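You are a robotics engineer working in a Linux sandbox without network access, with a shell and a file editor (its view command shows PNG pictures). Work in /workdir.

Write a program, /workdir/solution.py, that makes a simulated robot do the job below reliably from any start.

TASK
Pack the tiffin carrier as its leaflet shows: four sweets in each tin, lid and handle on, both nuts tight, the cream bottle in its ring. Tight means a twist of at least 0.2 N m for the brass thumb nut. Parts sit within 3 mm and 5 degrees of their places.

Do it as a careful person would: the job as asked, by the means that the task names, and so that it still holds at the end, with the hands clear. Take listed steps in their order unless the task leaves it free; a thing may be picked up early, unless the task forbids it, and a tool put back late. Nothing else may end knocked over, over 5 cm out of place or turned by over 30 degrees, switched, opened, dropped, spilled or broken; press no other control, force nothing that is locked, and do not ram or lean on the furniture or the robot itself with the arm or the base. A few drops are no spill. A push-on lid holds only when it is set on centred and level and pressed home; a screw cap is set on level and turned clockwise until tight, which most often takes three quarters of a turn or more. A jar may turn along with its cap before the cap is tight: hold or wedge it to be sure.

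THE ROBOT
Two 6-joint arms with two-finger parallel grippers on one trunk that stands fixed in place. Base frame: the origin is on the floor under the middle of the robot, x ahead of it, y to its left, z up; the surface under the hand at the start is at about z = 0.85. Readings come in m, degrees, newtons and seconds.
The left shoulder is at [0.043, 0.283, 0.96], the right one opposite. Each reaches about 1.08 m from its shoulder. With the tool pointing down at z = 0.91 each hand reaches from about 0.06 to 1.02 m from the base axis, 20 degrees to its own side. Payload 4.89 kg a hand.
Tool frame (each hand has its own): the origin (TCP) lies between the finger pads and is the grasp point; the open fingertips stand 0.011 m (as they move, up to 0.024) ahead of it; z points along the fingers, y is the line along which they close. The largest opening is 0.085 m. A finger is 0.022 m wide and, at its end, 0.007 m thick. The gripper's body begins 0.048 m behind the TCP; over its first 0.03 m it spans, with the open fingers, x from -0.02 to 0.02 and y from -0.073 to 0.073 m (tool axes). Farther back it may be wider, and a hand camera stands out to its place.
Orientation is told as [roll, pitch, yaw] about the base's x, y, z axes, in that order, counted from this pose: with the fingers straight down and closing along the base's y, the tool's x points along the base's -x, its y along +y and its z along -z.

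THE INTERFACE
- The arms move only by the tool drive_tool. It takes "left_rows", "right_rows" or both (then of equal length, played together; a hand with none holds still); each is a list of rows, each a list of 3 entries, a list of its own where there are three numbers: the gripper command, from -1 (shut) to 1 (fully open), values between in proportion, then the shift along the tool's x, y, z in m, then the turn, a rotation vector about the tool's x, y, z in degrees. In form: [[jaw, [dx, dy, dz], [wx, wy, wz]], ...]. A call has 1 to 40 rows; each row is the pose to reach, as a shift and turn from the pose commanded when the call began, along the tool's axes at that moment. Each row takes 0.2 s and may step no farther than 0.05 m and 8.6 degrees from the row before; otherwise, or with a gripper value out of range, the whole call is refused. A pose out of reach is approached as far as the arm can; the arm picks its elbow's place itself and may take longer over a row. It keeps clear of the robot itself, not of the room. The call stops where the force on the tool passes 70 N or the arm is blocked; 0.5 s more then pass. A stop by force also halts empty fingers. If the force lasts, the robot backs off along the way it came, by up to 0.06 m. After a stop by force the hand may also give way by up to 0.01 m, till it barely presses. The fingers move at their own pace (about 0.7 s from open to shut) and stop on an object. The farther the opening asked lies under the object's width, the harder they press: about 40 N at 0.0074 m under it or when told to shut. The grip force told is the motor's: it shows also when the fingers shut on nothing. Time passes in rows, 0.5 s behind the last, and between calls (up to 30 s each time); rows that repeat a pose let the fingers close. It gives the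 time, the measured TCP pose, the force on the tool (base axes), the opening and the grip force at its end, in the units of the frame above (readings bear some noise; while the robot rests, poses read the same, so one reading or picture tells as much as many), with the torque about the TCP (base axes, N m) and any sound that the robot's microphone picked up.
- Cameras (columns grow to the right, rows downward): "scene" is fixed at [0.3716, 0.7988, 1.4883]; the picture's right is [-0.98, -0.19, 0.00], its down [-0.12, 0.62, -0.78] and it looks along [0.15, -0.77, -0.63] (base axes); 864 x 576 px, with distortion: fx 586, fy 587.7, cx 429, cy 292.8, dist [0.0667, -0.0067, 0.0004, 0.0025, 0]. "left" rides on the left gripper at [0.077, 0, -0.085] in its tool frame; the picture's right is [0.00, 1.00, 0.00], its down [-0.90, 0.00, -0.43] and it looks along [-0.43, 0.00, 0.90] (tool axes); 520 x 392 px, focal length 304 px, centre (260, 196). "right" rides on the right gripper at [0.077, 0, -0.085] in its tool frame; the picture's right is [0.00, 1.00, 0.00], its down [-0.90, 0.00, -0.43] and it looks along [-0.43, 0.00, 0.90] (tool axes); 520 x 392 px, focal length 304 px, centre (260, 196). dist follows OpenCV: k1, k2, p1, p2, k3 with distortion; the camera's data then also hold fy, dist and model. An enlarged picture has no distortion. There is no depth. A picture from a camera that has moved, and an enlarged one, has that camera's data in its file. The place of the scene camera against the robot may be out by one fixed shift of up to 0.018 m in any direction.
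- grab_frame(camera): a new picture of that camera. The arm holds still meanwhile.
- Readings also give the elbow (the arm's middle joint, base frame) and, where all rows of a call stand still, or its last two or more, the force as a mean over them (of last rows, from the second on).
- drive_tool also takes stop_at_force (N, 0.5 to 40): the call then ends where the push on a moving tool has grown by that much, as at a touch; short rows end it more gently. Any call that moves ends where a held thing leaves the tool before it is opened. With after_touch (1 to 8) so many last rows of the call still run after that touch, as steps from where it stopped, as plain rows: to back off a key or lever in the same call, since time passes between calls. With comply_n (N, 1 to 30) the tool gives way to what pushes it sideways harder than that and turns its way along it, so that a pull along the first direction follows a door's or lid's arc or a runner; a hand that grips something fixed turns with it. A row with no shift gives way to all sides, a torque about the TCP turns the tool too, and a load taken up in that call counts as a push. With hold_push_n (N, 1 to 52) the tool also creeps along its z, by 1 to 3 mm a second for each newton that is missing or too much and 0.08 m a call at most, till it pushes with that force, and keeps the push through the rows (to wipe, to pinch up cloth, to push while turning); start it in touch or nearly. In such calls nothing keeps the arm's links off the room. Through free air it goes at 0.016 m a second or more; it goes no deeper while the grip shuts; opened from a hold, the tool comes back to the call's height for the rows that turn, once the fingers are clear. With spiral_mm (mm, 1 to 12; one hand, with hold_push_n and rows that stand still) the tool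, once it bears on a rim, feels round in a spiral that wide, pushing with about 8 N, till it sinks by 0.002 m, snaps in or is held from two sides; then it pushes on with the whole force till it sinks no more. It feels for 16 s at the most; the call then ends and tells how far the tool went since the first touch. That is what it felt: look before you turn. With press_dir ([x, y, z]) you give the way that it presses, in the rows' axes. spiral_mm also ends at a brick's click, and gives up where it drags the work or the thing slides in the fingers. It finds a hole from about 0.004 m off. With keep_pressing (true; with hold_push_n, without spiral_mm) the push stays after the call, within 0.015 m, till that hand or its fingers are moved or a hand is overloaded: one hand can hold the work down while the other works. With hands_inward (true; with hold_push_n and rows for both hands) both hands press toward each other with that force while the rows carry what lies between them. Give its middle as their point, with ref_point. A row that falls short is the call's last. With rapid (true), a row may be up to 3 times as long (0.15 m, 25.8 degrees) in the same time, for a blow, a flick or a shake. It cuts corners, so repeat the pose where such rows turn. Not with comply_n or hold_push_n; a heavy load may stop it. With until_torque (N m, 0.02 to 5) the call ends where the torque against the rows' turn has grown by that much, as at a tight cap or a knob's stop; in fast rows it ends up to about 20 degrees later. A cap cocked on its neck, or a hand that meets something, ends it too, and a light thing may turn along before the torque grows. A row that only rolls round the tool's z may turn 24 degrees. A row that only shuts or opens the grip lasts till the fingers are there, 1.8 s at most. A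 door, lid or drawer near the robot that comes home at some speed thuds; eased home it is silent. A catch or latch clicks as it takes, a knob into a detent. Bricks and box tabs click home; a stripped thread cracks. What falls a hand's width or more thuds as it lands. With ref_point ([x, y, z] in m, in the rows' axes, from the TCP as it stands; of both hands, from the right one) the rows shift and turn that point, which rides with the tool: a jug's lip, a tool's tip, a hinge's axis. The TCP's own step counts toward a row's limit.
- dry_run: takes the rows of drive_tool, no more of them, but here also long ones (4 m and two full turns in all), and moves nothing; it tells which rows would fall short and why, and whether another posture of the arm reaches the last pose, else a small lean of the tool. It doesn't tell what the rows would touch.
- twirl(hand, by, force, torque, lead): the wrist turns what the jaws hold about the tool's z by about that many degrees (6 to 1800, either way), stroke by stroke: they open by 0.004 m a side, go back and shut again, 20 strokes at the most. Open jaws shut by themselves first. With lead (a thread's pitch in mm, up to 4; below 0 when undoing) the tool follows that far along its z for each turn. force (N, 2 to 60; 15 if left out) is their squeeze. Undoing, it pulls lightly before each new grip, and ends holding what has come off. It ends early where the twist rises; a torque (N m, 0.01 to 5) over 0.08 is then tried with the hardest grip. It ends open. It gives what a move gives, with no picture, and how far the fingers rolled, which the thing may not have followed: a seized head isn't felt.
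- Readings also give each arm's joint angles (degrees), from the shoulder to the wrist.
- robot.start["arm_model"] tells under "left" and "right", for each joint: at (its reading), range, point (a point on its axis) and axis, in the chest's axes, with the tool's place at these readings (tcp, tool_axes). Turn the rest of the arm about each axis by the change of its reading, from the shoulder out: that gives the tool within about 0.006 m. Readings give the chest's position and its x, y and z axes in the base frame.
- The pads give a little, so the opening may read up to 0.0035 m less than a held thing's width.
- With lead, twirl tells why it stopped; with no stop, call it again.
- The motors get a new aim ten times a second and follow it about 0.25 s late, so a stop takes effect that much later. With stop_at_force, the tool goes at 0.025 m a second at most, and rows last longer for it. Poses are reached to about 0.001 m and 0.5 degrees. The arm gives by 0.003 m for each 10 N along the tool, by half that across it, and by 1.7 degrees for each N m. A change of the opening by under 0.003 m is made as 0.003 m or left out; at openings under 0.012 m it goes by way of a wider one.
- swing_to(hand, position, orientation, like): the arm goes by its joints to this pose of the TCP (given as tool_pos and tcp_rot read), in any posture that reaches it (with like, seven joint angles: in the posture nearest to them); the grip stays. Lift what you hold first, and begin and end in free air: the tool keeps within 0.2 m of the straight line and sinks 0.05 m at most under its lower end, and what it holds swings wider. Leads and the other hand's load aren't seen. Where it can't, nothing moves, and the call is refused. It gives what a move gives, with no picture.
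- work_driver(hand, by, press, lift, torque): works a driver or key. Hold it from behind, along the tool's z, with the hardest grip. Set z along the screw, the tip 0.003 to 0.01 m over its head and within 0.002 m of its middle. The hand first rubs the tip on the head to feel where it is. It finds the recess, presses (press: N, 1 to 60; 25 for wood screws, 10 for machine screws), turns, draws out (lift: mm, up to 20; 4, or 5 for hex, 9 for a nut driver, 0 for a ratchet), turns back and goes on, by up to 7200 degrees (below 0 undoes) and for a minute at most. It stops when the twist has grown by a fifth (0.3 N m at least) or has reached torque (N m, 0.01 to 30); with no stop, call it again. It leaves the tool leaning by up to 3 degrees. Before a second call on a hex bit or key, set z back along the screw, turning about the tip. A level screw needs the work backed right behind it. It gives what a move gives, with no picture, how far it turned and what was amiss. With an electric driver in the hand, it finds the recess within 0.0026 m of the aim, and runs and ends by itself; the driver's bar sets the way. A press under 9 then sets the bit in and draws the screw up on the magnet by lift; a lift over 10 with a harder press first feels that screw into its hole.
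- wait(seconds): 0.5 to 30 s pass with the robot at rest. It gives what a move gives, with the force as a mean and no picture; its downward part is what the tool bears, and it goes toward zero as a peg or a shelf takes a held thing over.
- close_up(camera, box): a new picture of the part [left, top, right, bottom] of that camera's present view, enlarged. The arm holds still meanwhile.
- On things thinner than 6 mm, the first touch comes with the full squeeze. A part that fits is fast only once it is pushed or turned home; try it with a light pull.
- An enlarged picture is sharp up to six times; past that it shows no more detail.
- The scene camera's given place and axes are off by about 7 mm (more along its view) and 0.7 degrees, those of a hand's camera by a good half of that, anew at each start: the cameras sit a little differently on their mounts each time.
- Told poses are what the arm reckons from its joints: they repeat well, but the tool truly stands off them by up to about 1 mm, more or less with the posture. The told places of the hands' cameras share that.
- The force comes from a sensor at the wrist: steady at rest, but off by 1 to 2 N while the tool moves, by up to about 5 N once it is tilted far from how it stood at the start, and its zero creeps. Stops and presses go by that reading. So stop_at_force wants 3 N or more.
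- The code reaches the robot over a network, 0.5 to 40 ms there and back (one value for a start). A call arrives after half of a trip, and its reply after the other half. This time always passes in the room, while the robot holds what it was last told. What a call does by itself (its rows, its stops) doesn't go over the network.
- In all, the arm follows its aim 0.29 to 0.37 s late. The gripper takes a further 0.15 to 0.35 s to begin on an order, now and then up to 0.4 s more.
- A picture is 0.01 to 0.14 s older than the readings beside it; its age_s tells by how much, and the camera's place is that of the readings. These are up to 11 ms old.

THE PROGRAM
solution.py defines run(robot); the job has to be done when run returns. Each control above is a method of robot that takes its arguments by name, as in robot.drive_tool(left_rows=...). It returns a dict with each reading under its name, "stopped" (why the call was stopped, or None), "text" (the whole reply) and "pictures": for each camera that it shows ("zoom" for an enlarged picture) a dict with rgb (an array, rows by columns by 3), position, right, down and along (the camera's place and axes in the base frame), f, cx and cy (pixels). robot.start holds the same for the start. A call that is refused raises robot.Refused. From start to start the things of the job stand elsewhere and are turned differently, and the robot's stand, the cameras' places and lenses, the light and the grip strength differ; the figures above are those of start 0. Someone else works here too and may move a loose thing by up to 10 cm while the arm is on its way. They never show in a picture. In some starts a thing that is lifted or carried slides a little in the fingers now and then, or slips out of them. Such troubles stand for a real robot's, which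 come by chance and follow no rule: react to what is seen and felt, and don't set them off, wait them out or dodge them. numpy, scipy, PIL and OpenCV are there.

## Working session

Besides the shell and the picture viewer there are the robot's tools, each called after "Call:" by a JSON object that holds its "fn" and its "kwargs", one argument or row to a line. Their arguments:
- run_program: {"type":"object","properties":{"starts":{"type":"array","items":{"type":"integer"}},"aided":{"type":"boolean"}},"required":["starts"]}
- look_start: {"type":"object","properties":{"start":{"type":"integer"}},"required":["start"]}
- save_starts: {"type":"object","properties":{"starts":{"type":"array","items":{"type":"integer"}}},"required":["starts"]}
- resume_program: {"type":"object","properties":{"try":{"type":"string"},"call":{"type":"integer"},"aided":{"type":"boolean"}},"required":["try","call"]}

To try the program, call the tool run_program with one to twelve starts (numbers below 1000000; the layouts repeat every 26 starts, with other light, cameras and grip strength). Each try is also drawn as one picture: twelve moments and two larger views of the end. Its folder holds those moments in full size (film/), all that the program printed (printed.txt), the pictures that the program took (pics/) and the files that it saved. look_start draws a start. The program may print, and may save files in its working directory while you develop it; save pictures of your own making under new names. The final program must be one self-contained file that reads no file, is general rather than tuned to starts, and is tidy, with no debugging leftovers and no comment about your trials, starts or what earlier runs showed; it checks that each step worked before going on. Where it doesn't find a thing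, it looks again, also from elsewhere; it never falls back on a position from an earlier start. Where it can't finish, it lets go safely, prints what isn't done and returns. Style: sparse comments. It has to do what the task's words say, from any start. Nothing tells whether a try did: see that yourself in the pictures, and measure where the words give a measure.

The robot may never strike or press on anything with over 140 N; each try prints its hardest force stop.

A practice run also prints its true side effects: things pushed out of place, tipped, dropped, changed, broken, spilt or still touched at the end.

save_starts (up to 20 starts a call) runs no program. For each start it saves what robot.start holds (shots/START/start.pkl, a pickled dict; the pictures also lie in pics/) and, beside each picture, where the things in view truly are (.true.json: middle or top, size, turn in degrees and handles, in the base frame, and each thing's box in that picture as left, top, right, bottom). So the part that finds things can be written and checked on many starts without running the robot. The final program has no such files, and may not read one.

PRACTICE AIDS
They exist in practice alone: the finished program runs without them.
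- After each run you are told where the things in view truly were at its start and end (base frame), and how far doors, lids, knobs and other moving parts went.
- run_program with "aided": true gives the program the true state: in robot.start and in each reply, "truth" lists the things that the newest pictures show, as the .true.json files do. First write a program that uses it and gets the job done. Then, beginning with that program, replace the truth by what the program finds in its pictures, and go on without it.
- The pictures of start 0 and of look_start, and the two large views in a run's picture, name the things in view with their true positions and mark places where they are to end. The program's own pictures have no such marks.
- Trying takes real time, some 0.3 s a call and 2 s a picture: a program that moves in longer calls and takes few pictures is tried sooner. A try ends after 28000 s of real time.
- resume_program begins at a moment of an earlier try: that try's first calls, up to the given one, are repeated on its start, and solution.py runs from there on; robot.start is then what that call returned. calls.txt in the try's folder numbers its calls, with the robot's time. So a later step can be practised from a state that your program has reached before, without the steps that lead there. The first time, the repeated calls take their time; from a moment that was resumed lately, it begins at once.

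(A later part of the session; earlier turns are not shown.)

```bash
cd /workdir; cat src/20_vision.py src/25_parts.py
```

```text
# ---------------------------------------------------------------- pictures

def fingertip(opening):
    return np.interp(opening / MM, [5, 20, 36, 45, 60, 85], [24, 23.8, 22.7, 21.5, 18.9, 10.6]) * MM


def gripper_boxes(opening):
    """The hand as boxes (x0, x1, y0, y1, z0, z1) in the tool frame: first the fingers, then the rest."""
    h, tip = opening / MM / 2, fingertip(opening) / MM
    finger = [(-11, 11, h, h + 7, tip - 38, tip), (-8, 8, h, h + 14, tip - 45, tip - 8),
              (-19.5, 19.5, h + 3, h + 21, tip - 62, tip - 37), (-14, 14, h + 3, h + 36, tip - 62, tip - 41),
              (-14, 14, h + 3, min(60 + h / 3, 74), -90, tip - 60)]
    mirrored = [(a, b, -d, -c, e, f) for a, b, c, d, e, f in finger]
    body = [(-20, 20, -42, 42, -110, -48), (-38, 38, -38, 38, -200, -98), (-55, -29, -17, 17, -118, -82),
            (38, 96, -14, 14, -125, -82)]
    return np.array(finger + mirrored + body) * MM


def corners(boxes):
    return np.array([corner for box in boxes.reshape(-1, 3, 2) for corner in itertools.product(*box)])


class View:
    """A picture from a hand camera, with the camera's mounting error corrected."""

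    def __init__(self, picture, fix, opening):
        u, _, vt = np.linalg.svd(np.column_stack([picture['right'], picture['down'], picture['along']]))
        self.told = Pose(picture['position'], u @ vt)
        self.rgb, self.focal = np.ascontiguousarray(picture['rgb']), picture['f']
        self.centre = vec(picture['cx'], picture['cy']) - 0.5
        self.correct(fix)
        self.cache = {}
        self.clear = np.zeros(self.rgb.shape[:2], np.uint8)
        self.clear[3:-3, 3:-3] = 1
        tool = self.told @ MOUNT.inverse()
        for box in gripper_boxes(opening)[:10]:
            self.hide(tool(corners(box)))

    def hide(self, points):
        outline = cv2.convexHull(np.clip(self.project(points), -9000, 9000).astype(np.int32))
        cv2.fillConvexPoly(self.clear, outline, 0)
        cv2.polylines(self.clear, [outline], True, 0, max(int(2 * MM * self.scale(points.mean(0))), 1))

    def without(self, solids):
        view = copy.copy(self)
        view.clear = self.clear.copy()
        for solid in solids:
            view.hide(solid)
        return view

    def correct(self, fix):
        self.camera = self.told @ correction(fix)

    def project(self, points):
        d = self.camera.local(points)
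        return self.centre + self.focal * d[..., :2] / np.maximum(d[..., 2:], 0.01)

    def scale(self, point):
        """Pixels to the metre at this point."""
        return self.focal / max(self.camera.local(point)[2], 0.01)

    def sample(self, image, pixels, border=cv2.BORDER_CONSTANT):
        flat = pixels.reshape(-1, 2).astype(np.float32)
        padded = np.zeros((-(-len(flat) // 1024) * 1024 or 1024, 2), np.float32)
        padded[:len(flat)] = flat
        values = cv2.remap(image, padded.reshape(-1, 1024, 2), None, cv2.INTER_LINEAR, borderMode=border)
        return values.reshape(len(padded), -1)[:len(flat)].reshape(pixels.shape[:-1] + image.shape[2:])

    def sees(self, points):
        return self.sample(self.clear, self.project(points)) > 0

    def patch(self, point, radius):
        """The part of the picture around a point, at two pixels to the millimetre."""
        zoom, size = 2 / MM / self.scale(point), int(4 * radius / MM)
        shift = size / 2 - zoom * self.project(point)
        warp = np.c_[zoom * np.eye(2), shift]
        part = copy.copy(self)
        smooth = cv2.GaussianBlur(self.rgb, (0, 0), 0.4 / zoom) if zoom < 0.8 else self.rgb
        part.rgb = cv2.warpAffine(smooth, warp, (size, size), flags=cv2.INTER_CUBIC, borderMode=cv2.BORDER_REPLICATE)
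        part.clear = cv2.warpAffine(self.clear, warp, (size, size), flags=cv2.INTER_NEAREST)
        part.focal, part.centre, part.cache = self.focal * zoom, self.centre * zoom + shift, {}
        return part

    def cue(self, name):
        if name not in self.cache:
            rgb = self.rgb.astype(np.float32)
            r, g, b = np.moveaxis(rgb, 2, 0)
            level = rgb.mean(2) + 20
            if name == 'any':
                image = np.dstack([0.7 * np.log(level), (r - g) / level, ((r + g) / 2 - b) / level])
            else:
                image = {'blue': (b - r) / level - 0.5 * np.log(level), 'gold': ((r + g) / 2 - b) / level,
                         'steel': (b - r) / level, 'dark': -np.log(level)}[name][..., None]
            self.cache[name] = image
        return self.cache[name]

    def colours(self):
        """Hue (degrees), saturation and brightness."""
        if 'hsv' not in self.cache:
            self.cache['hsv'] = cv2.cvtColor(cv2.GaussianBlur(self.rgb, (0, 0), 1).astype(np.float32) / 255, cv2.COLOR_RGB2HSV)
        return self.cache['hsv']


def edge_field(image, blur, faint):
    """Edge directions as doubled-angle vectors: of length near one on a crisp edge, zero on plain ground and soft shadows."""
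    def gradient(sigma):
        smooth = cv2.GaussianBlur(image, (0, 0), sigma)
        return np.array([cv2.Sobel(smooth, cv2.CV_32F, *order, scale=blur / 8) for order in ((1, 0), (0, 1))])

    fine, broad = gradient(blur), gradient(4 * blur)
    crisp = np.clip(1.3 - 1.3 * (fine * broad).sum((0, 3)) / ((fine * fine).sum((0, 3)) + 1e-9), 0, 1)
    gx, gy = fine * crisp[..., None]
    xx, yy, xy = (gx * gx).sum(2), (gy * gy).sum(2), (gx * gy).sum(2)
    return np.dstack([yy - xx, -2 * xy]) / (xx + yy + faint ** 2)[..., None]


def doubled(direction):
    x, y = np.moveaxis(unit(direction), -1, 0)
    return np.stack([x * x - y * y, 2 * x * y], -1)


def find_edges(view, pixels, normal, cue, reach):
    """The offset along the normal to the best edge near each pixel, and how strong that edge is."""
    blur = max(1.0, reach / 8)
    margin = int(2 * blur) + 1
    steps = np.arange(-int(reach) - margin, int(reach) + margin + 1)
    sideways = normal[:, ::-1] * [1, -1] * 1.5 * blur
    grid = (pixels[:, None, None] + steps[:, None, None] * normal[:, None, None]
            + vec(-1, 0, 1)[:, None] * sideways[:, None, None])
    slope = np.zeros(grid.shape[:2])
    for k in np.unique(cue):
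        profile = view.sample(view.cue(EDGE_CUES[k]), grid[cue == k], cv2.BORDER_REPLICATE).mean(2)
        fall = -blur * gaussian_filter1d(profile, blur, axis=1, order=1, mode='nearest')
        slope[cue == k] = fall[..., 0] if k else norm(fall)
    peak = (slope >= np.roll(slope, 1, 1)) & (slope >= np.roll(slope, -1, 1)) & (abs(steps) <= reach)
    merit = np.sqrt(np.maximum(slope, 0)) * np.exp(-0.5 * (steps / reach) ** 2) * peak
    best = np.clip(merit.argmax(1), 1, len(steps) - 2)
    before, at, after = (slope[np.arange(len(best)), best + d] for d in (-1, 0, 1))
    offset = steps[best] + np.clip(0.5 * (before - after) / np.minimum(before - 2 * at + after, -1e-9), -1, 1)
    return offset, at * (merit.max(1) > 0)


def observe(shape, pose, view, reach):
    """Pairs the shape's visible edge points with edges of the picture."""
    points, tangent, normal, cue, shown = shape.edges(pose.local(view.camera.p))
    shown = shown & view.sees(pose(points))
    points, tangent, normal, cue = (a[shown] for a in (points, tangent, normal, cue))
    pixels = view.project(pose(points))
    across = unit(view.project(pose(points + 1e-4 * tangent)) - pixels)[:, ::-1] * [1, -1]
    across *= np.where((across * (view.project(pose(points + 1e-4 * normal)) - pixels)).sum(1) < 0, -1, 1)[:, None]
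    offset, strength = find_edges(view, pixels, across, cue, max(reach * view.scale(pose.p), 2.0))
    return points, pixels + offset[:, None] * across, across, strength > 0.012


def misfit(pose, view, points, found, across):
    """Edge errors in metres, and how they change with the pose and with the camera's mounting."""
    world = pose(points)
    d = view.camera.local(world)
    error = ((view.project(world) - found) * across).sum(1) * d[:, 2] / view.focal
    pull = np.column_stack([across, -(across * d[:, :2]).sum(1) / d[:, 2]])
    push = pull @ view.camera.R.T
    return error, np.hstack([push, np.cross(world - pose.p, push), -pull, -np.cross(d, pull)])


def fit(shape, start, views, slack, reaches=(4, 2, 1), axes=np.eye(3), fix=None):
    """Fits a shape to edges in several views. slack: the doubt about start (mm and degrees, in these axes).

    Returns the pose and the share of its edges that were met. A camera correction, if given, is refined in place."""
    size = 6 if fix is None else 12
    doubt = block_diag(axes * slack[:3] * MM, axes * np.radians(slack[3:]), np.eye(3) * 5 * MM, np.eye(3) * 0.012)[:size, :size]
    x = np.zeros(6) if fix is None else np.r_[np.zeros(6), fix]
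    pose, share = start, 0.0
    for reach in np.array(reaches) * MM:
        seen = [observe(shape, pose, view, reach) for view in views]
        good = np.concatenate([s[3] for s in seen])
        if good.sum() < 8:
            return pose, 0.0
        grain = np.concatenate([np.full(len(s[0]), 1 / view.scale(pose.p)) for s, view in zip(seen, views)])
        for _ in range(4):
            error, slope = map(np.concatenate, zip(*(misfit(pose, view, *s[:3]) for s, view in zip(seen, views))))
            width = np.maximum(reach / 4, 0.6 * grain)
            weight = good / (width ** 2 + error ** 2) / 6
            J = slope[:, :size] @ doubt
            x -= doubt @ np.linalg.solve(J.T @ (J * weight[:, None]) + np.eye(size),
                                         J.T @ (weight * error) + np.linalg.solve(doubt, x))
            pose = Pose(start.p + x[:3], Rotation.from_rotvec(x[3:6]).as_matrix() @ start.R)
            if fix is not None:
                fix[:] = x[6:]
                for view in views:
                    view.correct(fix)
        share = np.mean(good & (abs(error) < np.maximum(reach / 2, grain)))
    return pose, share


# ---------------------------------------------------------------- the table from above

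CELL = 2 * MM
GRID = np.stack(np.meshgrid(np.arange(0.16, 1.0, CELL), np.arange(-0.7, 0.7, CELL), [0.0]), -1)[:, :, 0]


def from_above(view, image, z):
    pixels = view.project(GRID + z * UP)
    return view.sample(image, pixels, cv2.BORDER_REPLICATE), view.sample(view.clear, pixels)


def mean_map(maps):
    total = sum(image * clear[..., None] for image, clear in maps)
    return (total / np.maximum(sum(clear for _, clear in maps), 1)[..., None]).astype(np.float32)


class Map:
    """Several views laid over each other at a chosen height."""

    def __init__(self, views):
        self.views, self.levels = views, {}

    def edges(self, z):
        if z not in self.levels:
            maps = [from_above(view, view.cue('any'), z) for view in self.views]
            fields = [(edge_field(image, 0.7, 0.03), cv2.erode(clear, np.ones((5, 5)))) for image, clear in maps]
            self.levels[z] = cv2.GaussianBlur(mean_map(fields), (0, 0), 0.8)
        return self.levels[z]

    def colour(self, test, z):
        maps = [from_above(view, test(view.colours()).astype(np.float32), z) for view in self.views]
        return mean_map([(image[..., None], clear) for image, clear in maps])[..., 0]

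    def match(self, shape, yaws, base=BOARD):
        """For every cell, how well the shape fits there at its best yaw, and that yaw."""
        points, tangent = shape.edges(10 * UP)[:2]
        levels = np.round(points[:, 2] / (8 * MM))
        half = int(norm(points[:, :2]).max() / CELL) + 2
        scores = np.zeros((len(yaws),) + GRID.shape[:2], np.float32)
        for score, yaw in zip(scores, yaws):
            cells = np.round(points @ spin(yaw).T / CELL).astype(int) + half
            for level in np.unique(levels):
                at = levels == level
                field = self.edges(round(base + points[at, 2].mean(), 3))
                kernel = np.zeros((2 * half + 1, 2 * half + 1, 2), np.float32)
                np.add.at(kernel, (cells[at, 1], cells[at, 0]), doubled((tangent[at] @ spin(yaw).T)[:, :2]) / len(points))
                score += sum(cv2.filter2D(field[..., c], -1, kernel[..., c]) for c in (0, 1))
        return scores.max(0), np.array(yaws)[scores.argmax(0)]


def tint(low, high, pale, strong=1.01, dark=0.08):
    """A test for pixels whose hue lies from low to high and whose saturation lies from pale to strong."""
    return lambda hsv: (((hsv[..., 0] - low) % 360 <= high - low) & (hsv[..., 1] >= pale) & (hsv[..., 1] < strong)
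                        & (hsv[..., 2] > dark))


WOOD = tint(20, 48, 0.27, dark=0.2)
BLUE = tint(180, 250, 0.15)
PURPLE = tint(250, 320, 0.25)
GREEN = tint(62, 150, 0.35)
RED = tint(-20, 12, 0.45)
AMBER = tint(22, 56, 0.42)
BRASS = tint(32, 70, 0.72, dark=0.02)
WHITE = tint(0, 360, 0, 0.33, 0.33)
PALE = tint(0, 360, 0, 0.33, 0.15)
GREY = tint(0, 360, 0, 0.4, 0)


def peaks(score, spacing, least):
    """Cells of local best scores, the best first."""
    rows, columns = np.nonzero((score == maximum_filter(score, int(spacing / CELL))) & (score > least))
    return sorted(zip(rows, columns), key=lambda cell: -score[cell])


STANCES = [(turn(heading(yaw) * tilt) @ UP, odds)
           for tilt, step, odds in ((0, 360, 1), (24, 30, 0.65), (48, 30, 0.65), (86, 15, 0.9), (180, 360, 0.8))
           for yaw in range(0, 360, step)]


class Board:
    """The wooden board; its middle and axes are those of pose."""

    def __init__(self, scene):
        wood = (scene.colour(WOOD, BOARD) > 0.4).astype(np.float32)
        size = np.round(2 * BOARD_HALF / CELL).astype(int)
        cover = cv2.boxFilter(wood, -1, (size[0], size[1]), borderType=cv2.BORDER_CONSTANT)
        if cover.max() < 0.35:
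            raise Trouble('the board was not seen')
        start = Pose(GRID[np.unravel_index(cover.argmax(), cover.shape)] + BOARD * UP)
        self.pose, _ = fit(BOARD_EDGE, start, scene.views, (15, 15, 0.01, 0.01, 0.01, 3), (25, 12, 5))

    def inset(self, points):
        """How far inside the board's edge the points lie."""
        return (BOARD_HALF - abs(self.pose.local(points)[..., :2])).min(-1)

    def outward(self, point):
        """The way out over the nearest edge."""
        local = self.pose.local(point)[:2]
        k = np.argmin(BOARD_HALF - abs(local))
        return self.pose.R[:, k] * np.sign(local[k])

    def stances(self, spot):
        """Ways in which a small part may rest near this spot: its axis, the ground's height and how likely that is."""
        inset, out = self.inset(spot), self.outward(spot)
        for ground, possible in ((BOARD, inset > -15 * MM), (TABLE, inset < 15 * MM)):
            for axis, odds in STANCES if possible else ():
                leans_on_edge = ground == TABLE and inset > -32 * MM and unit(axis * LEVEL) @ out > 0.8
                yield axis, ground, max(odds, 0.95 * leans_on_edge)


# ---------------------------------------------------------------- parts

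def pinch(point, closing, approach, bite, width):
    """The tool pose whose fingertips pass this point by bite when they hold something this wide."""
    return Pose(point + approach * (bite - fingertip(width)), np.column_stack([np.cross(closing, approach), closing, approach]))


class Hold:
    """A way to hold a thing: the tool's pose, the thing's width there and the openings to come in and to grip with."""

    def __init__(self, pose, width, gap, pinched, cost):
        self.pose, self.width, self.cost = pose, width * MM, cost
        self.open, self.shut = (width + gap) * MM, max(width - pinched, 0) * MM


class Kind:
    small = soft = False

    def __init__(self, name, shape, solids):
        self.name, self.shape, self.solids = name, shape, solids
        self.body = np.vstack(solids)
        self.boxes = np.array([np.column_stack([solid.min(0), solid.max(0)]).ravel() for solid in solids])
        self.middle = (self.body.min(0) + self.body.max(0)) / 2
        self.radius = norm(self.body - self.middle).max()


class Layer(Kind):
    """A part that slides down the rods. It comes to rest with its base at seat; its holes begin at eyelet."""

    def __init__(self, name, shape, solids, seat, eyelet, grips, hue=None):
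        super().__init__(name, shape, solids)
        self.seat, self.eyelet, self.grips, self.hue = seat * MM, eyelet * MM, grips, hue

    def holds(self, pose):
        for point, across, bite, width, gap, cost in self.grips:
            for closing in (heading(across), -heading(across)):
                yield Hold(pose @ pinch(vec(*point) * MM, closing, -UP, bite * MM, width * MM), width, gap, 10, cost)


class Small(Kind):
    """A round part with a colour test for each face. Its grips (height, width, bite) are for standing and for lying."""
    small = True

    def __init__(self, name, shape, paints, grips, pinched, steady):
        super().__init__(name, shape, [turned(shape.profile / MM)])
        self.paints, self.grips, self.pinched, self.steady = paints, grips, pinched, steady
        self.soft = shape in (SWEET, PUDDING)

    def squashed(self, direction, width):
        """This kind as it looks between fingers that are this far apart."""
        kind = copy.copy(self)
        if self.soft:
            kind.shape = copy.copy(self.shape)
            kind.shape.strain = np.eye(3) - np.outer(direction, direction) * np.interp(width / MM, [20, 30.5, 32], [0.42, 0.095, 0])
        return kind

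    def holds(self, pose):
        upright, level = pose.tilt < 13, not 13 <= pose.tilt <= 165
        height, width, bite = self.grips[0 if upright else -1]
        point = pose.p + pose.axis * (height * MM - self.shape.height / 2)
        pitches = (0, 15, -15) if upright else range(-45, 46, 5)
        for yaw in range(0, 360, 10) if level else bearing(pose.axis) + vec(90, -90, 75, -75, 105, -105):
            closing = unit(heading(yaw) - (not level) * pose.axis * (pose.axis @ heading(yaw)))
            down = unit(closing * closing[2] - UP)
            for pitch, shallow, aside, gap in itertools.product(pitches, (0, 3), (0, 5), (11, 7)):
                approach = turn(closing * pitch) @ down
                askew = np.degrees(np.arccos(np.clip(-approach @ pose.axis, -1, 1)))
                tool = pinch(point, closing, approach, (bite - shallow) * MM, width * MM)
                tool = tool.shifted(tool.R[:, 0] * np.copysign(aside * MM, tool.R[2, 0] + 1e-6))
                cost = (askew / 3 + 0.6 * aside) * (8 if upright else 1) + 60 * abs(closing[2]) + 2 * shallow + (11 - gap)
                yield Hold(tool, width, gap, self.pinched, cost)


def metal(hsv):
    return GREY(hsv) | WOOD(hsv)


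def gleam(hsv):
    return BRASS(hsv) | (hsv[..., 2] > 0.8)


WALL_GRIPS = [(61 * heading(side * (90 + off)) + 48 * UP, side * (90 + off), 21, 3, 22, abs(off) / 3)
              for side in (1, -1) for off in range(-40, 41, 10)]
TINS = [Layer(f'{colour} tin', TIN, TIN_SOLIDS, 6 + 44 * k, 35, WALL_GRIPS, hue)
        for k, (colour, hue) in enumerate((('green', 88), ('yellow', 44), ('pink', 10)))]
COVER = Layer('lid', LID, LID_SOLIDS, 136.7, 6, [((0, 0, 19.8), off, 8.3, 50, 14, abs(off) / 5) for off in range(-90, 90, 15)])
YOKE = Layer('handle', HANDLE, HANDLE_SOLIDS, 146.2, 0,
             [((x, 0, 51), 90, bite, 16, 18, 19 - bite + abs(x)) for x in (0, 12, -12) for bite in (19, 14, 9)])
BASE = Kind('frame', FRAME, FRAME_SOLIDS)
SWEETS = [Small('coconut pudding', PUDDING, [GREEN, GREEN, GREEN, PALE], [(18, 33, 9)], 3.6, 20),
          Small('golden yolk sweet', SWEET, [WHITE, WHITE, AMBER, AMBER], [(18, 33, 9)], 2.8, 20),
          Small('flower dumpling', SWEET, [GREY, metal, PURPLE, PURPLE], [(18, 33, 9)], 2, 20)]
THUMB_NUT = Small('thumb nut', NUT, [BRASS, gleam] * 2 + [BRASS] * 3, [(10, 26.5, 6.5), (10, 26.5, 7.5)], 7, 20)
CREAM = Small('cream bottle', BOTTLE, [WHITE, WHITE, WHITE, RED, RED], [(66, 20.5, 9), (40, 30, 11)], 4, 5)
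SMALL = SWEETS + [THUMB_NUT, CREAM]


class Thing:
    def __init__(self, kind, pose, score=1.0):
        self.kind, self.pose, self.score = kind, pose, score

    @property
    def middle(self):
        return self.pose(self.kind.middle)

    @property
    def body(self):
        return self.pose(self.kind.body)


def fit_large(shape, start, views, slack, axes=np.eye(3), swing=90):
    """Fits a large part. Only the lugs tell how a tin or the lid is turned, so they are sought up to swing either way."""
    pose, share = fit(shape, start, views, slack, (6, 3, 1.5), axes)
    if shape in (TIN, LID):
        ears, step = (TIN_LUGS, 90) if shape is TIN else (LID_LUGS, 4)
        fits = [(fit(ears, pose.spun(yaw), views, (0.3, 0.3, 0.3, 0.2, 0.2, 2), (3, 1)), yaw)
                for yaw in wrap(np.arange(0, 180, step), 180) if abs(yaw) <= swing]
        (pose, _), _ = max(fits, key=lambda entry: entry[0][1] - 0.03 * (entry[1] != 0))
    return fit(shape, pose, views, (2, 2, 2, 2, 2, 2), (1.5, 0.8)) if share else (pose, share)


def tin_kind(pose, views):
    """Tells the tins apart by the hue of their outer wall."""
    wall, hues = turned([(59, 20), (59, 32)]), [45.0]
    for view in views:
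        facing = (unit(pose.local(view.camera.p) - wall) * unit(wall * LEVEL)).sum(1) > 0.35
        hues.extend(view.sample(view.colours(), view.project(pose(wall[facing & view.sees(pose(wall))])))[:, 0])
    return min(TINS, key=lambda kind: abs(np.median(wrap(np.array(hues) - 60)) + 60 - kind.hue))


def likeness(kind, pose, patches, shifts, blur):
    """How much the pictures look like this small part, by edges and colours, for each shift of its pose."""
    edges, faces = np.zeros((2, len(shifts))), np.zeros((len(kind.paints), 2, len(shifts)))
    for view in patches:
        eye = pose.local(view.camera.p)
        offsets = (view.project(pose.p + shifts) - view.project(pose.p))[:, None]
        points, tangent, _, _, shown = kind.shape.edges(eye)
        pixels = view.project(pose(points[shown]))
        along = doubled(view.project(pose(points[shown] + 1e-4 * tangent[shown])) - pixels)
        if blur not in view.cache:
            field = cv2.GaussianBlur(edge_field(view.cue('any'), 1.0, 0.02), (0, 0), 2 * blur)
            view.cache[blur] = np.dstack([field * view.clear[..., None], view.clear.astype(np.float32)])
        found = view.sample(view.cache[blur], pixels + offsets)
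        edges += (found[..., :2] * along).sum((1, 2)), found[..., 2].sum(1) * 0.7 + 15
        for total, test, points, area in zip(faces, kind.paints, *kind.shape.skin(eye)):
            if test not in view.cache:
                view.cache[test] = np.dstack([test(view.colours()) * view.clear, view.clear]).astype(np.float32)
            if area.any():
                pixels = view.project(pose(points[area > 0]))
                total += (area[area > 0] @ view.sample(view.cache[test], pixels + offsets)).T
    weight = np.sqrt(faces[:, 1]) + 1e-9
    return edges[0] / edges[1] * (faces[:, 0] / weight).sum(0) / weight.sum(0)


def lattice(reach, first=vec(1, 0, 0), second=vec(0, 1, 0)):
    steps = np.arange(-reach, reach + 1e-6, 2 * MM)
    return np.array([a * first + b * second for a in steps for b in steps])


def best_guess(kind, guesses, views, shifts, axes=np.eye(3)):
    """Of the guesses (pose, odds, slack) at a small part, each tried at all shifts, the one that fits the views best."""
    middle = guesses[0][0].p
    patches = [view.patch(middle, kind.radius + abs(shifts).max() + 14 * MM) for view in views]
    if not any((kind.paints[-2](view.colours()) * view.clear).sum() > 20 for view in patches):
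        return Thing(kind, guesses[0][0], 0)
    ranked, found = [], []
    for pose, odds, slack in guesses:
        score = likeness(kind, pose, patches, shifts, 1.0)
        ranked.append((odds * score.max(), pose.shifted(shifts[score.argmax()]), odds, slack))
    ranked.sort(key=lambda entry: -entry[0])
    tried = collections.Counter()
    for score, guess, odds, slack in ranked:
        tried[round(guess.tilt)] += 1
        if not found or score > 0.65 * ranked[0][0] and tried[round(guess.tilt)] <= 2:
            pose, _ = fit(kind.shape, guess, patches, slack, (2.5, 1.5), axes)
            found.append(Thing(kind, pose, odds * likeness(kind, pose, patches, np.zeros((1, 3)), 0.5)[0]))
    return max(found, key=lambda thing: thing.score)


def identify(spot, views, stances, kinds=SMALL, reach=10 * MM):
    """The small part, and its pose, that best explains what the views show near a spot."""
    found, stances = [], list(stances)
    for kind in kinds:
        guesses = [(Pose([*spot[:2], ground + kind.shape.depth(axis)], turn(lean_of(axis))),
                    odds * (0.75 if kind.soft and axis[2] < -0.5 else 1),
                    (2, 2, 0.7, 0.5, 0.5, 0.5) if odds == 1 else (2, 2, 1.5, 8, 8, 8)) for axis, ground, odds in stances]
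        found.append(best_guess(kind, guesses, views, lattice(reach)))
    return max(found, key=lambda thing: thing.score)


def topped(sweet, views):
    """Whether the middle of a sweet's top is coloured. This tells it from an empty ring on a steel floor."""
    top = sweet.pose(lattice(2 * MM) + UP * sweet.kind.shape.height / 2)
    return all(np.median(view.sample(view.colours(), view.project(top))[:, 1]) > 0.24 for view in views)
```

```bash
cd /workdir; cat src/30_arm.py src/40_cell.py
```

```text
# ---------------------------------------------------------------- arms

ROOMY = 15 * MM


def room(boxes, pose, points):
    """The least distance, up to ROOMY, from the points to boxes that ride with pose."""
    local = pose.local(points)
    low, high = boxes[:, ::2], boxes[:, 1::2]
    local = local[((local > low.min(0) - ROOMY) & (local < high.max(0) + ROOMY)).all(1), None]
    return norm(np.maximum(np.maximum(low - local, local - high), 0)).min(initial=ROOMY)


class Arm:
    """One arm with its gripper and camera. load is the thing it holds, posed in the tool frame."""

    def __init__(self, robot, side):
        self.robot, self.side = robot, side
        self.sign = 1 if side == 'left' else -1
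        self.base = vec(*robot.start['chest position']) + robot.start['arm_model'][side]['point'][0]
        self.focal = robot.start['pictures'][side]['f']
        self.home = Pose([0.4, 0.47 * self.sign, 1.15], DOWN)
        self.fix, self.calibrated = np.zeros(6), False
        self.read(robot.start)
        self.aim = self.pose
        self.opening, self.steadying = 85 * MM, False
        self.other = self.load = self.hold = self.gripped = self.bias = None

    def read(self, reply):
        def get(name):
            return np.array(reply[f'{self.side}_{name}'], float)
        if f'{self.side}_tool_pos' in reply:
            self.pose = Pose(get('tool_pos'), Rotation.from_euler('xyz', get('tcp_rot'), degrees=True).as_matrix() @ DOWN)
            self.force, self.torque = get('force'), get('ft_torque')
            self.width, self.squeeze = float(get('grip_width')), float(get('finger_force'))
        return reply

    @property
    def parked(self):
        return self.aim.gap(self.home)[0] < 0.02

    def azimuth(self, pose):
        reach = (pose.backed(0.242).p - self.base)[:2]
        return bearing(reach) - np.degrees(np.arcsin(min(0.133 / norm(reach), 1)))

    def wrist(self, pose):
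        """The middles of the two wrist joints and of the forearm's end."""
        across = heading(self.azimuth(pose) + 90)
        outer = pose.backed(0.242).p
        inner = outer - 0.1 * unit(np.cross(pose.axis, across))
        return np.array([outer, inner, inner - 0.133 * across])

    def wrist_turn(self, pose):
        return wrap(yaw_and_lean(pose.R)[0] - self.azimuth(pose))

    def stretch(self, pose):
        """The share of the arm's length that this pose needs."""
        return norm(self.wrist(pose)[2] - self.base) / 0.817

    def reaches(self, pose):
        return (0.3 < self.stretch(pose) < 0.985 and abs(self.wrist_turn(pose)) < 165 and pose.p[0] > 0.27
                and pose.axis @ heading(self.azimuth(pose)) > -0.39 and tilt_of(-pose.axis) < 49)

    def effort(self, pose):
        """How awkward a pose is for this arm."""
        if not self.reaches(pose):
            return np.inf
        return abs(self.wrist_turn(pose)) / 25 + 200 * max(self.stretch(pose) - 0.88, 0) + 60 * max(-self.sign * pose.p[1], 0)

    def manages(self, pose):
        """Has the robot itself check a pose that lies near its body or at the end of its reach."""
        if min(pose.p[0], *self.wrist(pose)[:, 0]) > 0.33 and self.stretch(pose) < 0.96 or not self.other.parked:
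            return True
        poses = self.path([self.lowered_to_reach(pose.raised(0.1), pose.p[2])], 0.1)[::-3][::-1] + [pose]
        short = re.search(r'fall short: row ([\d, ]+)', self.robot.dry_run(**self.rows(poses))['text'])
        return not short or int(re.findall(r'\d+', short[1])[-1]) < len(poses) - 1

    def lowered_to_reach(self, pose, lowest):
        while self.stretch(pose) > 0.98 and pose.p[2] > lowest:
            pose = pose.at_height(max(pose.p[2] - 3 * MM, lowest))
        return pose

    def clearance(self, pose, opening, obstacles, load=None):
        wrist = min(norm(obstacles - joint).min() for joint in self.wrist(pose)) - 0.065
        return min(wrist, room(gripper_boxes(opening), pose, obstacles),
                   room(load.kind.boxes, pose @ load.pose, obstacles) if load else ROOMY)

    def droop(self, pose):
        """How far the hand and its load hang below the TCP."""
        points = np.vstack([corners(gripper_boxes(0))] + ([self.load.body] if self.load else []))
        return pose.p[2] - pose(points)[:, 2].min()

    def vantage(self, target, eye, lowest, yaw=0, aside=(0, 0)):
        """A tool pose whose camera looks at the target from eye, or from as near to it as the arm reaches."""
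        sight = unit(tool_axes(yaw) @ CAMERA_AXES @ vec(*aside, 1))
        for back in np.arange(0, 0.5, 0.01):
            point = eye + back * unit((vec(0.4, self.base[1], 0) - eye) * LEVEL)
            point[2] = max(eye[2] - back, min(eye[2], lowest + 0.09))
            R = turn_onto(sight, unit(target - point)) @ tool_axes(yaw)
            pose = Pose(point - R @ CAMERA_AT, R)
            pose = pose.at_height(max(pose.p[2], lowest))
            if self.reaches(pose):
                return pose
        return None

    def path(self, goals, step, start=None):
        """Poses through the goals; the tool turns the way round that the wrist allows."""
        poses, a = [], start or self.aim
        for b in goals:
            ends = [np.r_[q.p, self.azimuth(q) + self.wrist_turn(q), yaw_and_lean(q.R)[1]] for q in (a, b)]
            way = ends[1] - ends[0]
            count = int(max(norm(way[:3]) / step, np.hypot(way[3], norm(way[4:])) / 7.5)) + 1
            for s in ends[0] + np.arange(1, count + 1)[:, None] / count * way:
                poses.append(Pose(s[:3], tool_axes(s[3], s[4:])))
            a = b
        return poses

    def track(self, goal, share):
        """Rows count from the commanded pose, which is not told: follow it, and let the readings pull on it."""
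        distance, angle = goal.gap(self.pose)
        share = 1 if distance > 8 * MM or angle > 3 else share
        self.aim = Pose(goal.p + share * (self.pose.p - goal.p),
                        goal.R @ turn(share * turn_vector(goal.R.T @ self.pose.R)))

    def rows(self, poses):
        jaw, rows, last = float(np.clip(self.opening / 0.0425 - 1, -1, 1)), [], np.zeros(3)
        for pose in poses:
            short = turn_vector(self.aim.R.T @ pose.R)
            last = min(short, short - 360 * unit(short), key=lambda way: norm(way - last))
            rows.append([jaw, self.aim.local(pose.p).tolist(), last.tolist()])
        return {self.side + '_rows': rows}

    def play(self, poses, free=True, **options):
        """Drives through the poses. Returns why the motion was stopped, or None."""
        while poses:
            batch = list(itertools.takewhile(lambda q: self.aim.gap(q)[1] < 170, poses[:40]))
            reply = self.read(self.robot.drive_tool(**self.rows(batch), **options))
            if reply['stopped']:
                self.aim = self.pose
                return reply['stopped']
            self.track(batch[-1], 0.3 * free)
            poses = poses[len(batch):]
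            if poses and batch[-1].gap(self.aim)[0] > 8 * MM:
                return 'out of reach'
        return None

    def move(self, *goals, step=0.045):
        stopped = self.play(self.path(goals + goals[-1:], step))
        distance, angle = goals[-1].gap(self.pose)
        if stopped or distance > 6 * MM or angle > 3:
            raise Trouble(f'the {self.side} arm did not arrive ({stopped or "out of reach"})')

    def touch(self, goal, force=3, step=4 * MM):
        """Moves gently towards the goal. Returns whether something was met on the way."""
        met = bool(self.play(self.path([goal], step), stop_at_force=force))
        if self.load and self.empty():
            raise Trouble(f'the {self.load.kind.name} has slipped')
        return met

    def feel_for_hole(self):
        self.play([self.aim] * 2, hold_push_n=8, spiral_mm=2.5)
        self.aim = self.pose

    def grip(self, opening):
        self.opening = opening
        for _ in range(3):
            if not self.play([self.aim] * 3, free=False):
                break

    def twirl(self, angle, torque):
        """Screws down what lies between the jaws. Returns how far they turned, and whether they met the torque."""
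        rolled, stopped = 0, None
        for _ in range(4):
            if angle - rolled > 20 and not stopped:
                reply = self.read(self.robot.twirl(hand=self.side, by=angle - rolled, force=15, torque=torque, lead=PITCH / MM))
                rolled, stopped = rolled + abs(reply.get('fingers rolled', 0)), reply['stopped']
        self.aim, self.opening = self.pose, max(self.width, 39 * MM)
        return rolled, 'torque asked' in (stopped or '')

    def empty(self):
        """Whether the load is plainly gone; a soft one is too yielding to tell by the opening."""
        return not self.load.kind.soft and self.width < self.opening + 0.8 * MM

    def holds_squarely(self):
        return abs(self.load.pose.p[0]) < 3 * MM and self.load.pose.tilt > 176

    def look(self, box=None):
        if box is None:
            picture = self.robot.grab_frame(camera=self.side)['pictures'][self.side]
        else:
            picture = self.robot.close_up(camera=self.side, box=[int(round(v)) for v in box])['pictures']['zoom']
        return View(picture, self.fix, self.width)

    def look_at(self, point, radius, past_load=True):
        """An enlarged picture of what lies within radius of the point."""
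        d = (self.pose @ MOUNT @ correction(self.fix)).local(point)
        half = PICTURE / 2 * np.clip(radius / max(d[2], 0.01) * self.focal / (PICTURE[1] / 2), 1 / 6, 1)
        middle = np.clip(PICTURE / 2 + self.focal * d[:2] / max(d[2], 0.01), half, PICTURE - half)
        view = self.look(np.r_[middle - half, middle + half])
        return view.without(map(self.pose @ self.load.pose, self.load.kind.solids)) if self.load and past_load else view

    def take(self, kind, pose, hold, tighter):
        self.hold, self.load = hold, Thing(kind, self.pose.inverse() @ pose)
        self.grip(max(hold.shut - tighter, 0))
        if kind.small:
            self.load.pose.p[1] = 0
            self.gripped = self.load.pose
            self.bias = self.load_seen()[0].p - self.gripped.p

    def load_seen(self):
        """The load's pose in the tool frame as a new picture shows it, and whether it shows there clearly."""
        kind, tool = self.load.kind, self.pose.R
        pose = self.pose @ (self.gripped if kind.small else self.load.pose)
        view = self.look_at(pose(kind.middle), kind.radius + 10 * MM, past_load=False)
        if kind.small:
            slides = np.outer(np.arange(-4, 11, 2) * MM, tool[:, 2])
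            found = best_guess(kind.squashed(tool[:, 1] @ pose.R, self.width), [(pose, 1, (0.4, 0.6, 3, 0.1, 0.1, 0.1))],
                               [view], slides, tool)
            return self.pose.inverse() @ found.pose, found.score > 0.15
        grip = self.pose(UP * 15 * MM)
        starts = [Pose(grip + R @ (pose.p - grip), R @ pose.R) for R in (turn(tool[:, 1] * pitch) for pitch in (0, -6, 6))]
        fits = [fit_large(kind.shape, start, [view], (3, 2, 3, 3, 3, 3), tool, 16) for start in starts]
        pose, share = max(fits, key=lambda entry: entry[1] + 0.04 * (entry is fits[0]))
        return self.pose.inverse() @ pose, share > 0.4

    def regard_load(self):
        """Measures how the load sits in the fingers now."""
        pose, clear = self.load_seen()
        if self.empty() or not clear:
            raise Trouble(f'the {self.load.kind.name} has slipped')
        self.load.pose = Pose(pose.p - self.bias, self.gripped.R) if self.load.kind.small else pose


# ---------------------------------------------------------------- the work place

POSSIBLE, LIKELY = 0.25, 0.3


def surroundings():
    """Keep-out points in the board's frame: its edge, the leaning leaflet and the clutter at both ends."""
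    wall = block((0, 0), (-600, 600), (0, 280), step=10)
    wall[:, 0] = 218 * MM + (wall[:, 2] + 8 * MM) * np.tan(np.radians(30))
    edge = [block((x, x), (-400, 400), (0, 0)) for x in (165, -165)] + [block((-165, 165), (y, y), (0, 0)) for y in (400, -400)]
    ends = [block((0, 250), (515, 515), (0, 130), step=10), block((90, 240), (-530, -422), (18, 18), step=10),
            block((245, 245), (-540, -290), (0, 55), step=10)]
    return np.unique(np.vstack([wall] + edge + ends), axis=0)


def cheapest(options, penalty, allowed=lambda option: True):
    """The allowed (cost, option) that is cheapest once its penalty is added."""
    best = np.inf, None
    for cost, option in sorted(options, key=lambda entry: entry[0]):
        if cost >= best[0]:
            break
        total = cost + penalty(option)
        if total < best[0] and allowed(option):
            best = total, option
    return best


class Carrier:
    """The frame with what has been packed so far; those things are posed in the frame's own axes."""

    def __init__(self):
        self.pose = None
        self.layers = [Thing(BASE, Pose([0, 0, 0]))]
        self.sweets, self.nuts, self.tight, self.bottle = {}, {}, False, None

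    @property
    def top(self):
        return self.layers[-1]

    @property
    def top_pose(self):
        return self.pose @ self.top.pose

    @property
    def height(self):
        return BOARD + max(ROD_TOP, self.top.body[:, 2].max())

    @property
    def free_slots(self):
        return [slot for slot in SLOTS if slot not in self.sweets] if self.top.kind in TINS else []

    @property
    def filling(self):
        return SWEETS[TINS.index(self.top.kind)]

    @property
    def body(self):
        fitted = [thing.body for thing in self.layers + list(self.nuts.values()) + [self.bottle] if thing]
        return self.pose(np.vstack(fitted + [self.top.pose(thing.body) for thing in self.sweets.values()]))

    @property
    def bare_rods(self):
        return [side for side in (1, -1) if side not in self.nuts]

    def outline(self):
        if self.top.kind in TINS:
            return tin_outline(self.free_slots)
        return HANDLE_ON_LID if self.top.kind is YOKE else self.top.kind.shape

    def carries(self, thing):
        return norm(self.pose.local(thing.middle)[:2]) < 70 * MM

    def follow(self, top):
        """Places the frame under its top layer, which was seen at this pose."""
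        frame = top @ self.top.pose.inverse()
        self.pose = Pose([*(top.p - frame.R @ (self.top.pose.p * LEVEL))[:2], BOARD], spin(frame.yaw))

    def measure(self, views, slack=(3, 3, 1, 0.3, 0.3, 2), least=0.4):
        """Fits the top layer and then the rods."""
        views = [view.without(self.pose(nut.body) for nut in self.nuts.values()) for view in views]
        top, share = fit(self.outline(), self.top_pose, views, slack, (5, 2.5, 1.2))
        if share < least:
            raise Trouble('the carrier is not where it was')
        self.follow(top)
        if self.bare_rods:
            rods = rods_outline(np.clip(self.top.body[:, 2].max() / MM + 2, 120, 166), self.bare_rods)
            self.pose, _ = fit(rods, self.pose, views, (0.8, 0.8, 0.3, 0.01, 0.01, 0.5), (2.5, 1.2))
        if self.top.kind is not BASE:
            self.top.pose = self.pose.inverse() @ top


class Cell:
    """Knows where things are, and moves the arms among them."""

    def __init__(self, robot):
        self.arms = [Arm(robot, 'left'), Arm(robot, 'right')]
        self.arms[0].other, self.arms[1].other = self.arms[::-1]
        self.carrier, self.loose, self.board, self.surveys = Carrier(), [], None, 0

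    def obstacles(self, near, radius=0.4, without=None):
        if self.board is None:
            return vec(0, 0, 0)[None]
        groups = [self.board.pose(SURROUNDINGS)] + [thing.body for thing in self.loose if thing is not without and thing.score > POSSIBLE]
        points = np.vstack(groups + ([self.carrier.body] if self.carrier.pose else []))
        return points[norm((points - near)[:, :2]) < radius]

    def route(self, arm, goal, pull):
        """Up, across and down, drawn in towards the arm's base by pull; lower where the arm would not reach."""
        ends = arm.aim, goal
        height = self.carrier.height + 14 * MM + max(map(arm.droop, ends))
        inward = [q.shifted(pull * unit((arm.base - q.p) * LEVEL)) for q in ends if pull]
        high = [q.at_height(max(q.p[2], height)) for q in (arm.aim, *inward, goal)]
        return [arm.lowered_to_reach(q, min(q.p[2] for q in ends)) for q in high[:1] + arm.path(high[1:], 0.04, high[0])]

    def park(self, arm):
        if not arm.parked and not arm.steadying:
            self.travel(arm, arm.home)

    def go(self, arm, goal, opening=None):
        self.park(arm.other)
        if opening is not None:
            arm.opening = opening
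        self.travel(arm, goal)

    def travel(self, arm, goal):
        obstacles = self.obstacles((arm.aim.p + goal.p) / 2, norm(goal.p - arm.aim.p) / 2 + 0.5)

        def tightness(route):
            least = min(arm.clearance(q, max(arm.width, arm.opening), obstacles, arm.load) for q in route[1:-1] or route)
            return 1 / least - 1 / ROOMY if least > 2.5 * MM else np.inf

        _, route = cheapest([(200 * pull, self.route(arm, goal, pull)) for pull in (0, 0.06, 0.12, 0.2)], tightness)
        if route is None:
            raise Trouble('there is no free way')
        up = route[:1] * 2 if route[0].p[2] > arm.aim.p[2] + MM else []
        over = route[-1:] * 2 if route[-1].p[2] > goal.p[2] + MM else []
        arm.move(*up, *route[1:-1], *over, goal)

    def view_from(self, arm, target, eye, **options):
        """Takes the camera to eye, or as near as it gets. Returns whether it came there."""
        pose = arm.vantage(target, eye, self.carrier.height + 40 * MM, **options)
        self.park(arm.other)
        if pose is None or not arm.manages(pose):
            return False
        try:
            self.go(arm, pose, None if arm.load else 85 * MM)
        except Trouble:
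            return False
        return True

    def circle_round(self, arm, target, radius, count=3, without=None):
        """Enlarged views of the target from several sides where nothing stands in the way."""
        obstacles, views = self.obstacles(target, 0.25, without) - target, []
        height = max(self.carrier.height + 0.12 - target[2], 0.2)
        eyes = [vec(-back, side, height) for back, side in ((0.1, 0.1), (0.03, 0), (0.1, -0.1), (0.02, 0.13), (0.02, -0.13), (0.16, 0))]

        def hidden(eye):
            along = obstacles @ unit(eye)
            return np.sum((along > 20 * MM) & (norm(np.cross(obstacles, unit(eye))) < 15 * MM)) > 40

        chosen = sorted(eyes, key=hidden)[:count]
        for eye in sorted(chosen, key=lambda eye: eye[1] * np.sign(target[1] - arm.aim.p[1])):
            if self.view_from(arm, target, target + eye):
                views.append(arm.look_at(target, radius))
        if not views:
            raise Trouble('a view is out of reach')
        return views

    def prepare(self):
        """Finds the board, and corrects each hand camera's mounting by looking at a tin from all round."""
        views = []
        for arm in self.arms:
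            arm.move(arm.vantage(vec(0.54, 0.24 * arm.sign, BOARD), vec(0.42, 0.24 * arm.sign, 1.40), 1.2))
            views.append(arm.look())
        scene = Map(views)
        self.board = Board(scene)
        score, yaws = scene.match(TIN, range(0, 180, 10))
        cells = peaks(score * (self.board.inset(GRID) > -0.1), 0.1, 0.2)[:3]
        tins = [Pose(GRID[cell] + BOARD * UP, spin(yaws[cell])) for cell in cells]
        for arm in self.arms:
            tins.sort(key=lambda tin: norm(tin.p - self.board.pose(vec(0, 0.2 * arm.sign, 0))))
            arm.calibrated = arm.calibrated or any(self.calibrate(arm, tin) for tin in tins)
            if not arm.calibrated:
                raise Trouble('no tin was seen')

    def calibrate(self, arm, tin):
        target, views = tin.p + 0.03 * UP, []
        for yaw, back, height, aside in ((0, 0.08, 0.40, (-0.4 * arm.sign, -0.25)), (-75, 0.06, 0.31, (0, 0)),
                                         (-60, 0.13, 0.27, (-0.3, -0.2)), (0, 0.05, 0.28, (0, 0)), (0, 0.24, 0.25, (0, 0)),
                                         (60, 0.13, 0.27, (0.3, -0.2)), (75, 0.06, 0.31, (0, 0))):
            if self.view_from(arm, target, target - back * heading(yaw) + height * UP, yaw=yaw, aside=aside):
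                views.append(arm.look_at(target, 0.085))
        arm.fix[:] = 0
        tin, _ = fit(Outline(TIN_RIM), tin, views, (10, 10, 3, 2, 2, 0.01), (12, 6, 3), fix=arm.fix)
        return fit(TIN, tin, views, (3, 3, 3, 2, 2, 10), (4, 2, 1, 0.6), fix=arm.fix)[1] > 0.7

    def survey(self):
        """Looks over the whole board, each time from somewhere else, and lists what lies about."""
        views, tiles = [], []
        dx, dy = ((0, 0), (-0.03, 0.06), (0.02, -0.05))[self.surveys % 3]
        self.surveys += 1
        for arm in sorted(self.arms, key=lambda arm: arm.parked):
            for back, ahead, side in ((-0.16, -0.07, 0.08), (0.05, 0.11, 0.08), (0.05, 0.11, 0.36), (-0.16, -0.07, 0.36)):
                y = (side + dy) * arm.sign
                if self.view_from(arm, self.board.pose(vec(ahead, y, 0)), self.board.pose(vec(back + dx, y, 0.38))):
                    views.append(arm.look())
                    tiles += [arm.look((x, y, x + 200, y + 151)) for x in (0, 160, 320) for y in (0, 120, 240)]
        scene = Map(views)
        known = [thing.pose.p for thing in self.loose if thing.kind.small and thing.score > LIKELY]
        self.board, self.loose = Board(scene), []
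        free = (self.board.inset(GRID) > -0.12) & (abs(self.board.pose.local(GRID)[..., 0]) < 0.235)
        self.find_large(scene, tiles, free)
        self.find_small(scene, tiles, free, known)

    def find_large(self, scene, tiles, free):
        def find(shape, yaws, area, base=BOARD):
            score, yaw = scene.match(shape, yaws, base)
            cell = np.unravel_index((score * area).argmax(), area.shape)
            if score[cell] < 0.3:
                return None
            pose = Pose(GRID[cell] + base * UP, spin(yaw[cell]))
            views = [view for view in tiles if view.sees(pose(shape.table[:, :3])).mean() > 0.4]
            pose, share = fit_large(shape, pose, views or scene.views, (4, 4, 3, 3, 3, 5))
            return pose if share > 0.35 else None

        def claim(body):
            outline = cv2.convexHull(np.round((body[:, :2] - GRID[0, 0, :2]) / CELL).astype(np.int32))
            free[cv2.dilate(cv2.fillConvexPoly(np.zeros(free.shape, np.uint8), outline, 1), np.ones((5, 5))) > 0] = False

        carrier = self.carrier
        if carrier.top.kind is not BASE:
            top = carrier.top_pose
            near = norm((GRID - top.p) * LEVEL) < 0.13
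            carrier.follow(find(carrier.outline(), top.yaw + np.arange(-40, 41, 5), near, top.p[2]) or top)
            claim(carrier.pose(FRAME_SOLIDS[0]))
        for kind in (TINS + [COVER, YOKE])[len(carrier.layers) - 1:]:
            if kind is YOKE and carrier.top.kind is BASE:
                frame = find(FRAME, range(45, 136, 5), free)
                if not frame:
                    raise Trouble('the frame was not seen')
                carrier.follow(frame)
                claim(frame(FRAME_SOLIDS[0]))
            pose = find(kind.shape, range(0, 180, 4 if kind is YOKE else 10), free)
            if pose:
                self.loose.append(Thing(tin_kind(pose, scene.views) if kind in TINS else kind, pose))
                for solid in kind.solids:
                    claim(pose(solid))
        for solid in FRAME_SOLIDS:
            claim(carrier.pose(solid))

    def stances(self, spot):
        for tin in [thing.pose for thing in self.loose if thing.kind in TINS] + [self.carrier.top_pose] * (self.carrier.top.kind in TINS):
            if norm(tin.local(spot)[:2]) < 52 * MM:
                return [(axis, tin.p[2] + (9 if odds == 1 else 12) * MM, odds) for axis, odds in STANCES]
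        return list(self.board.stances(spot))

    def find_small(self, scene, tiles, free, known):
        """Examines round outlines, red caps and the places where things were seen before."""
        caps = cv2.GaussianBlur(scene.colour(RED, BOARD + BOTTLE.height), (0, 0), 2)
        cells = peaks(caps * free, 0.045, 0.5)[:2] + peaks(scene.match(ROUND, [0])[0] * free, 0.045, 0.04)[:28]
        spots, found = [GRID[cell] + (BOARD + 12 * MM) * UP for cell in cells], []
        spots += [spot for spot in known if all(norm((spot - other) * LEVEL) > 8 * MM for other in spots)]
        for spot in spots:
            views = [view for view in tiles if view.sees(spot + lattice(2 * MM)[::2] * 7).all()]
            views.sort(key=lambda view: norm(view.camera.p - spot))
            if views:
                found.append(identify(spot, views[:6], self.stances(spot)))
        for thing in sorted(found, key=lambda thing: -thing.score):
            if thing.score > 0.12 and all(norm(thing.middle - other.middle) > 20 * MM for other in self.loose):
                self.loose.append(thing)


SURROUNDINGS = surroundings()
```

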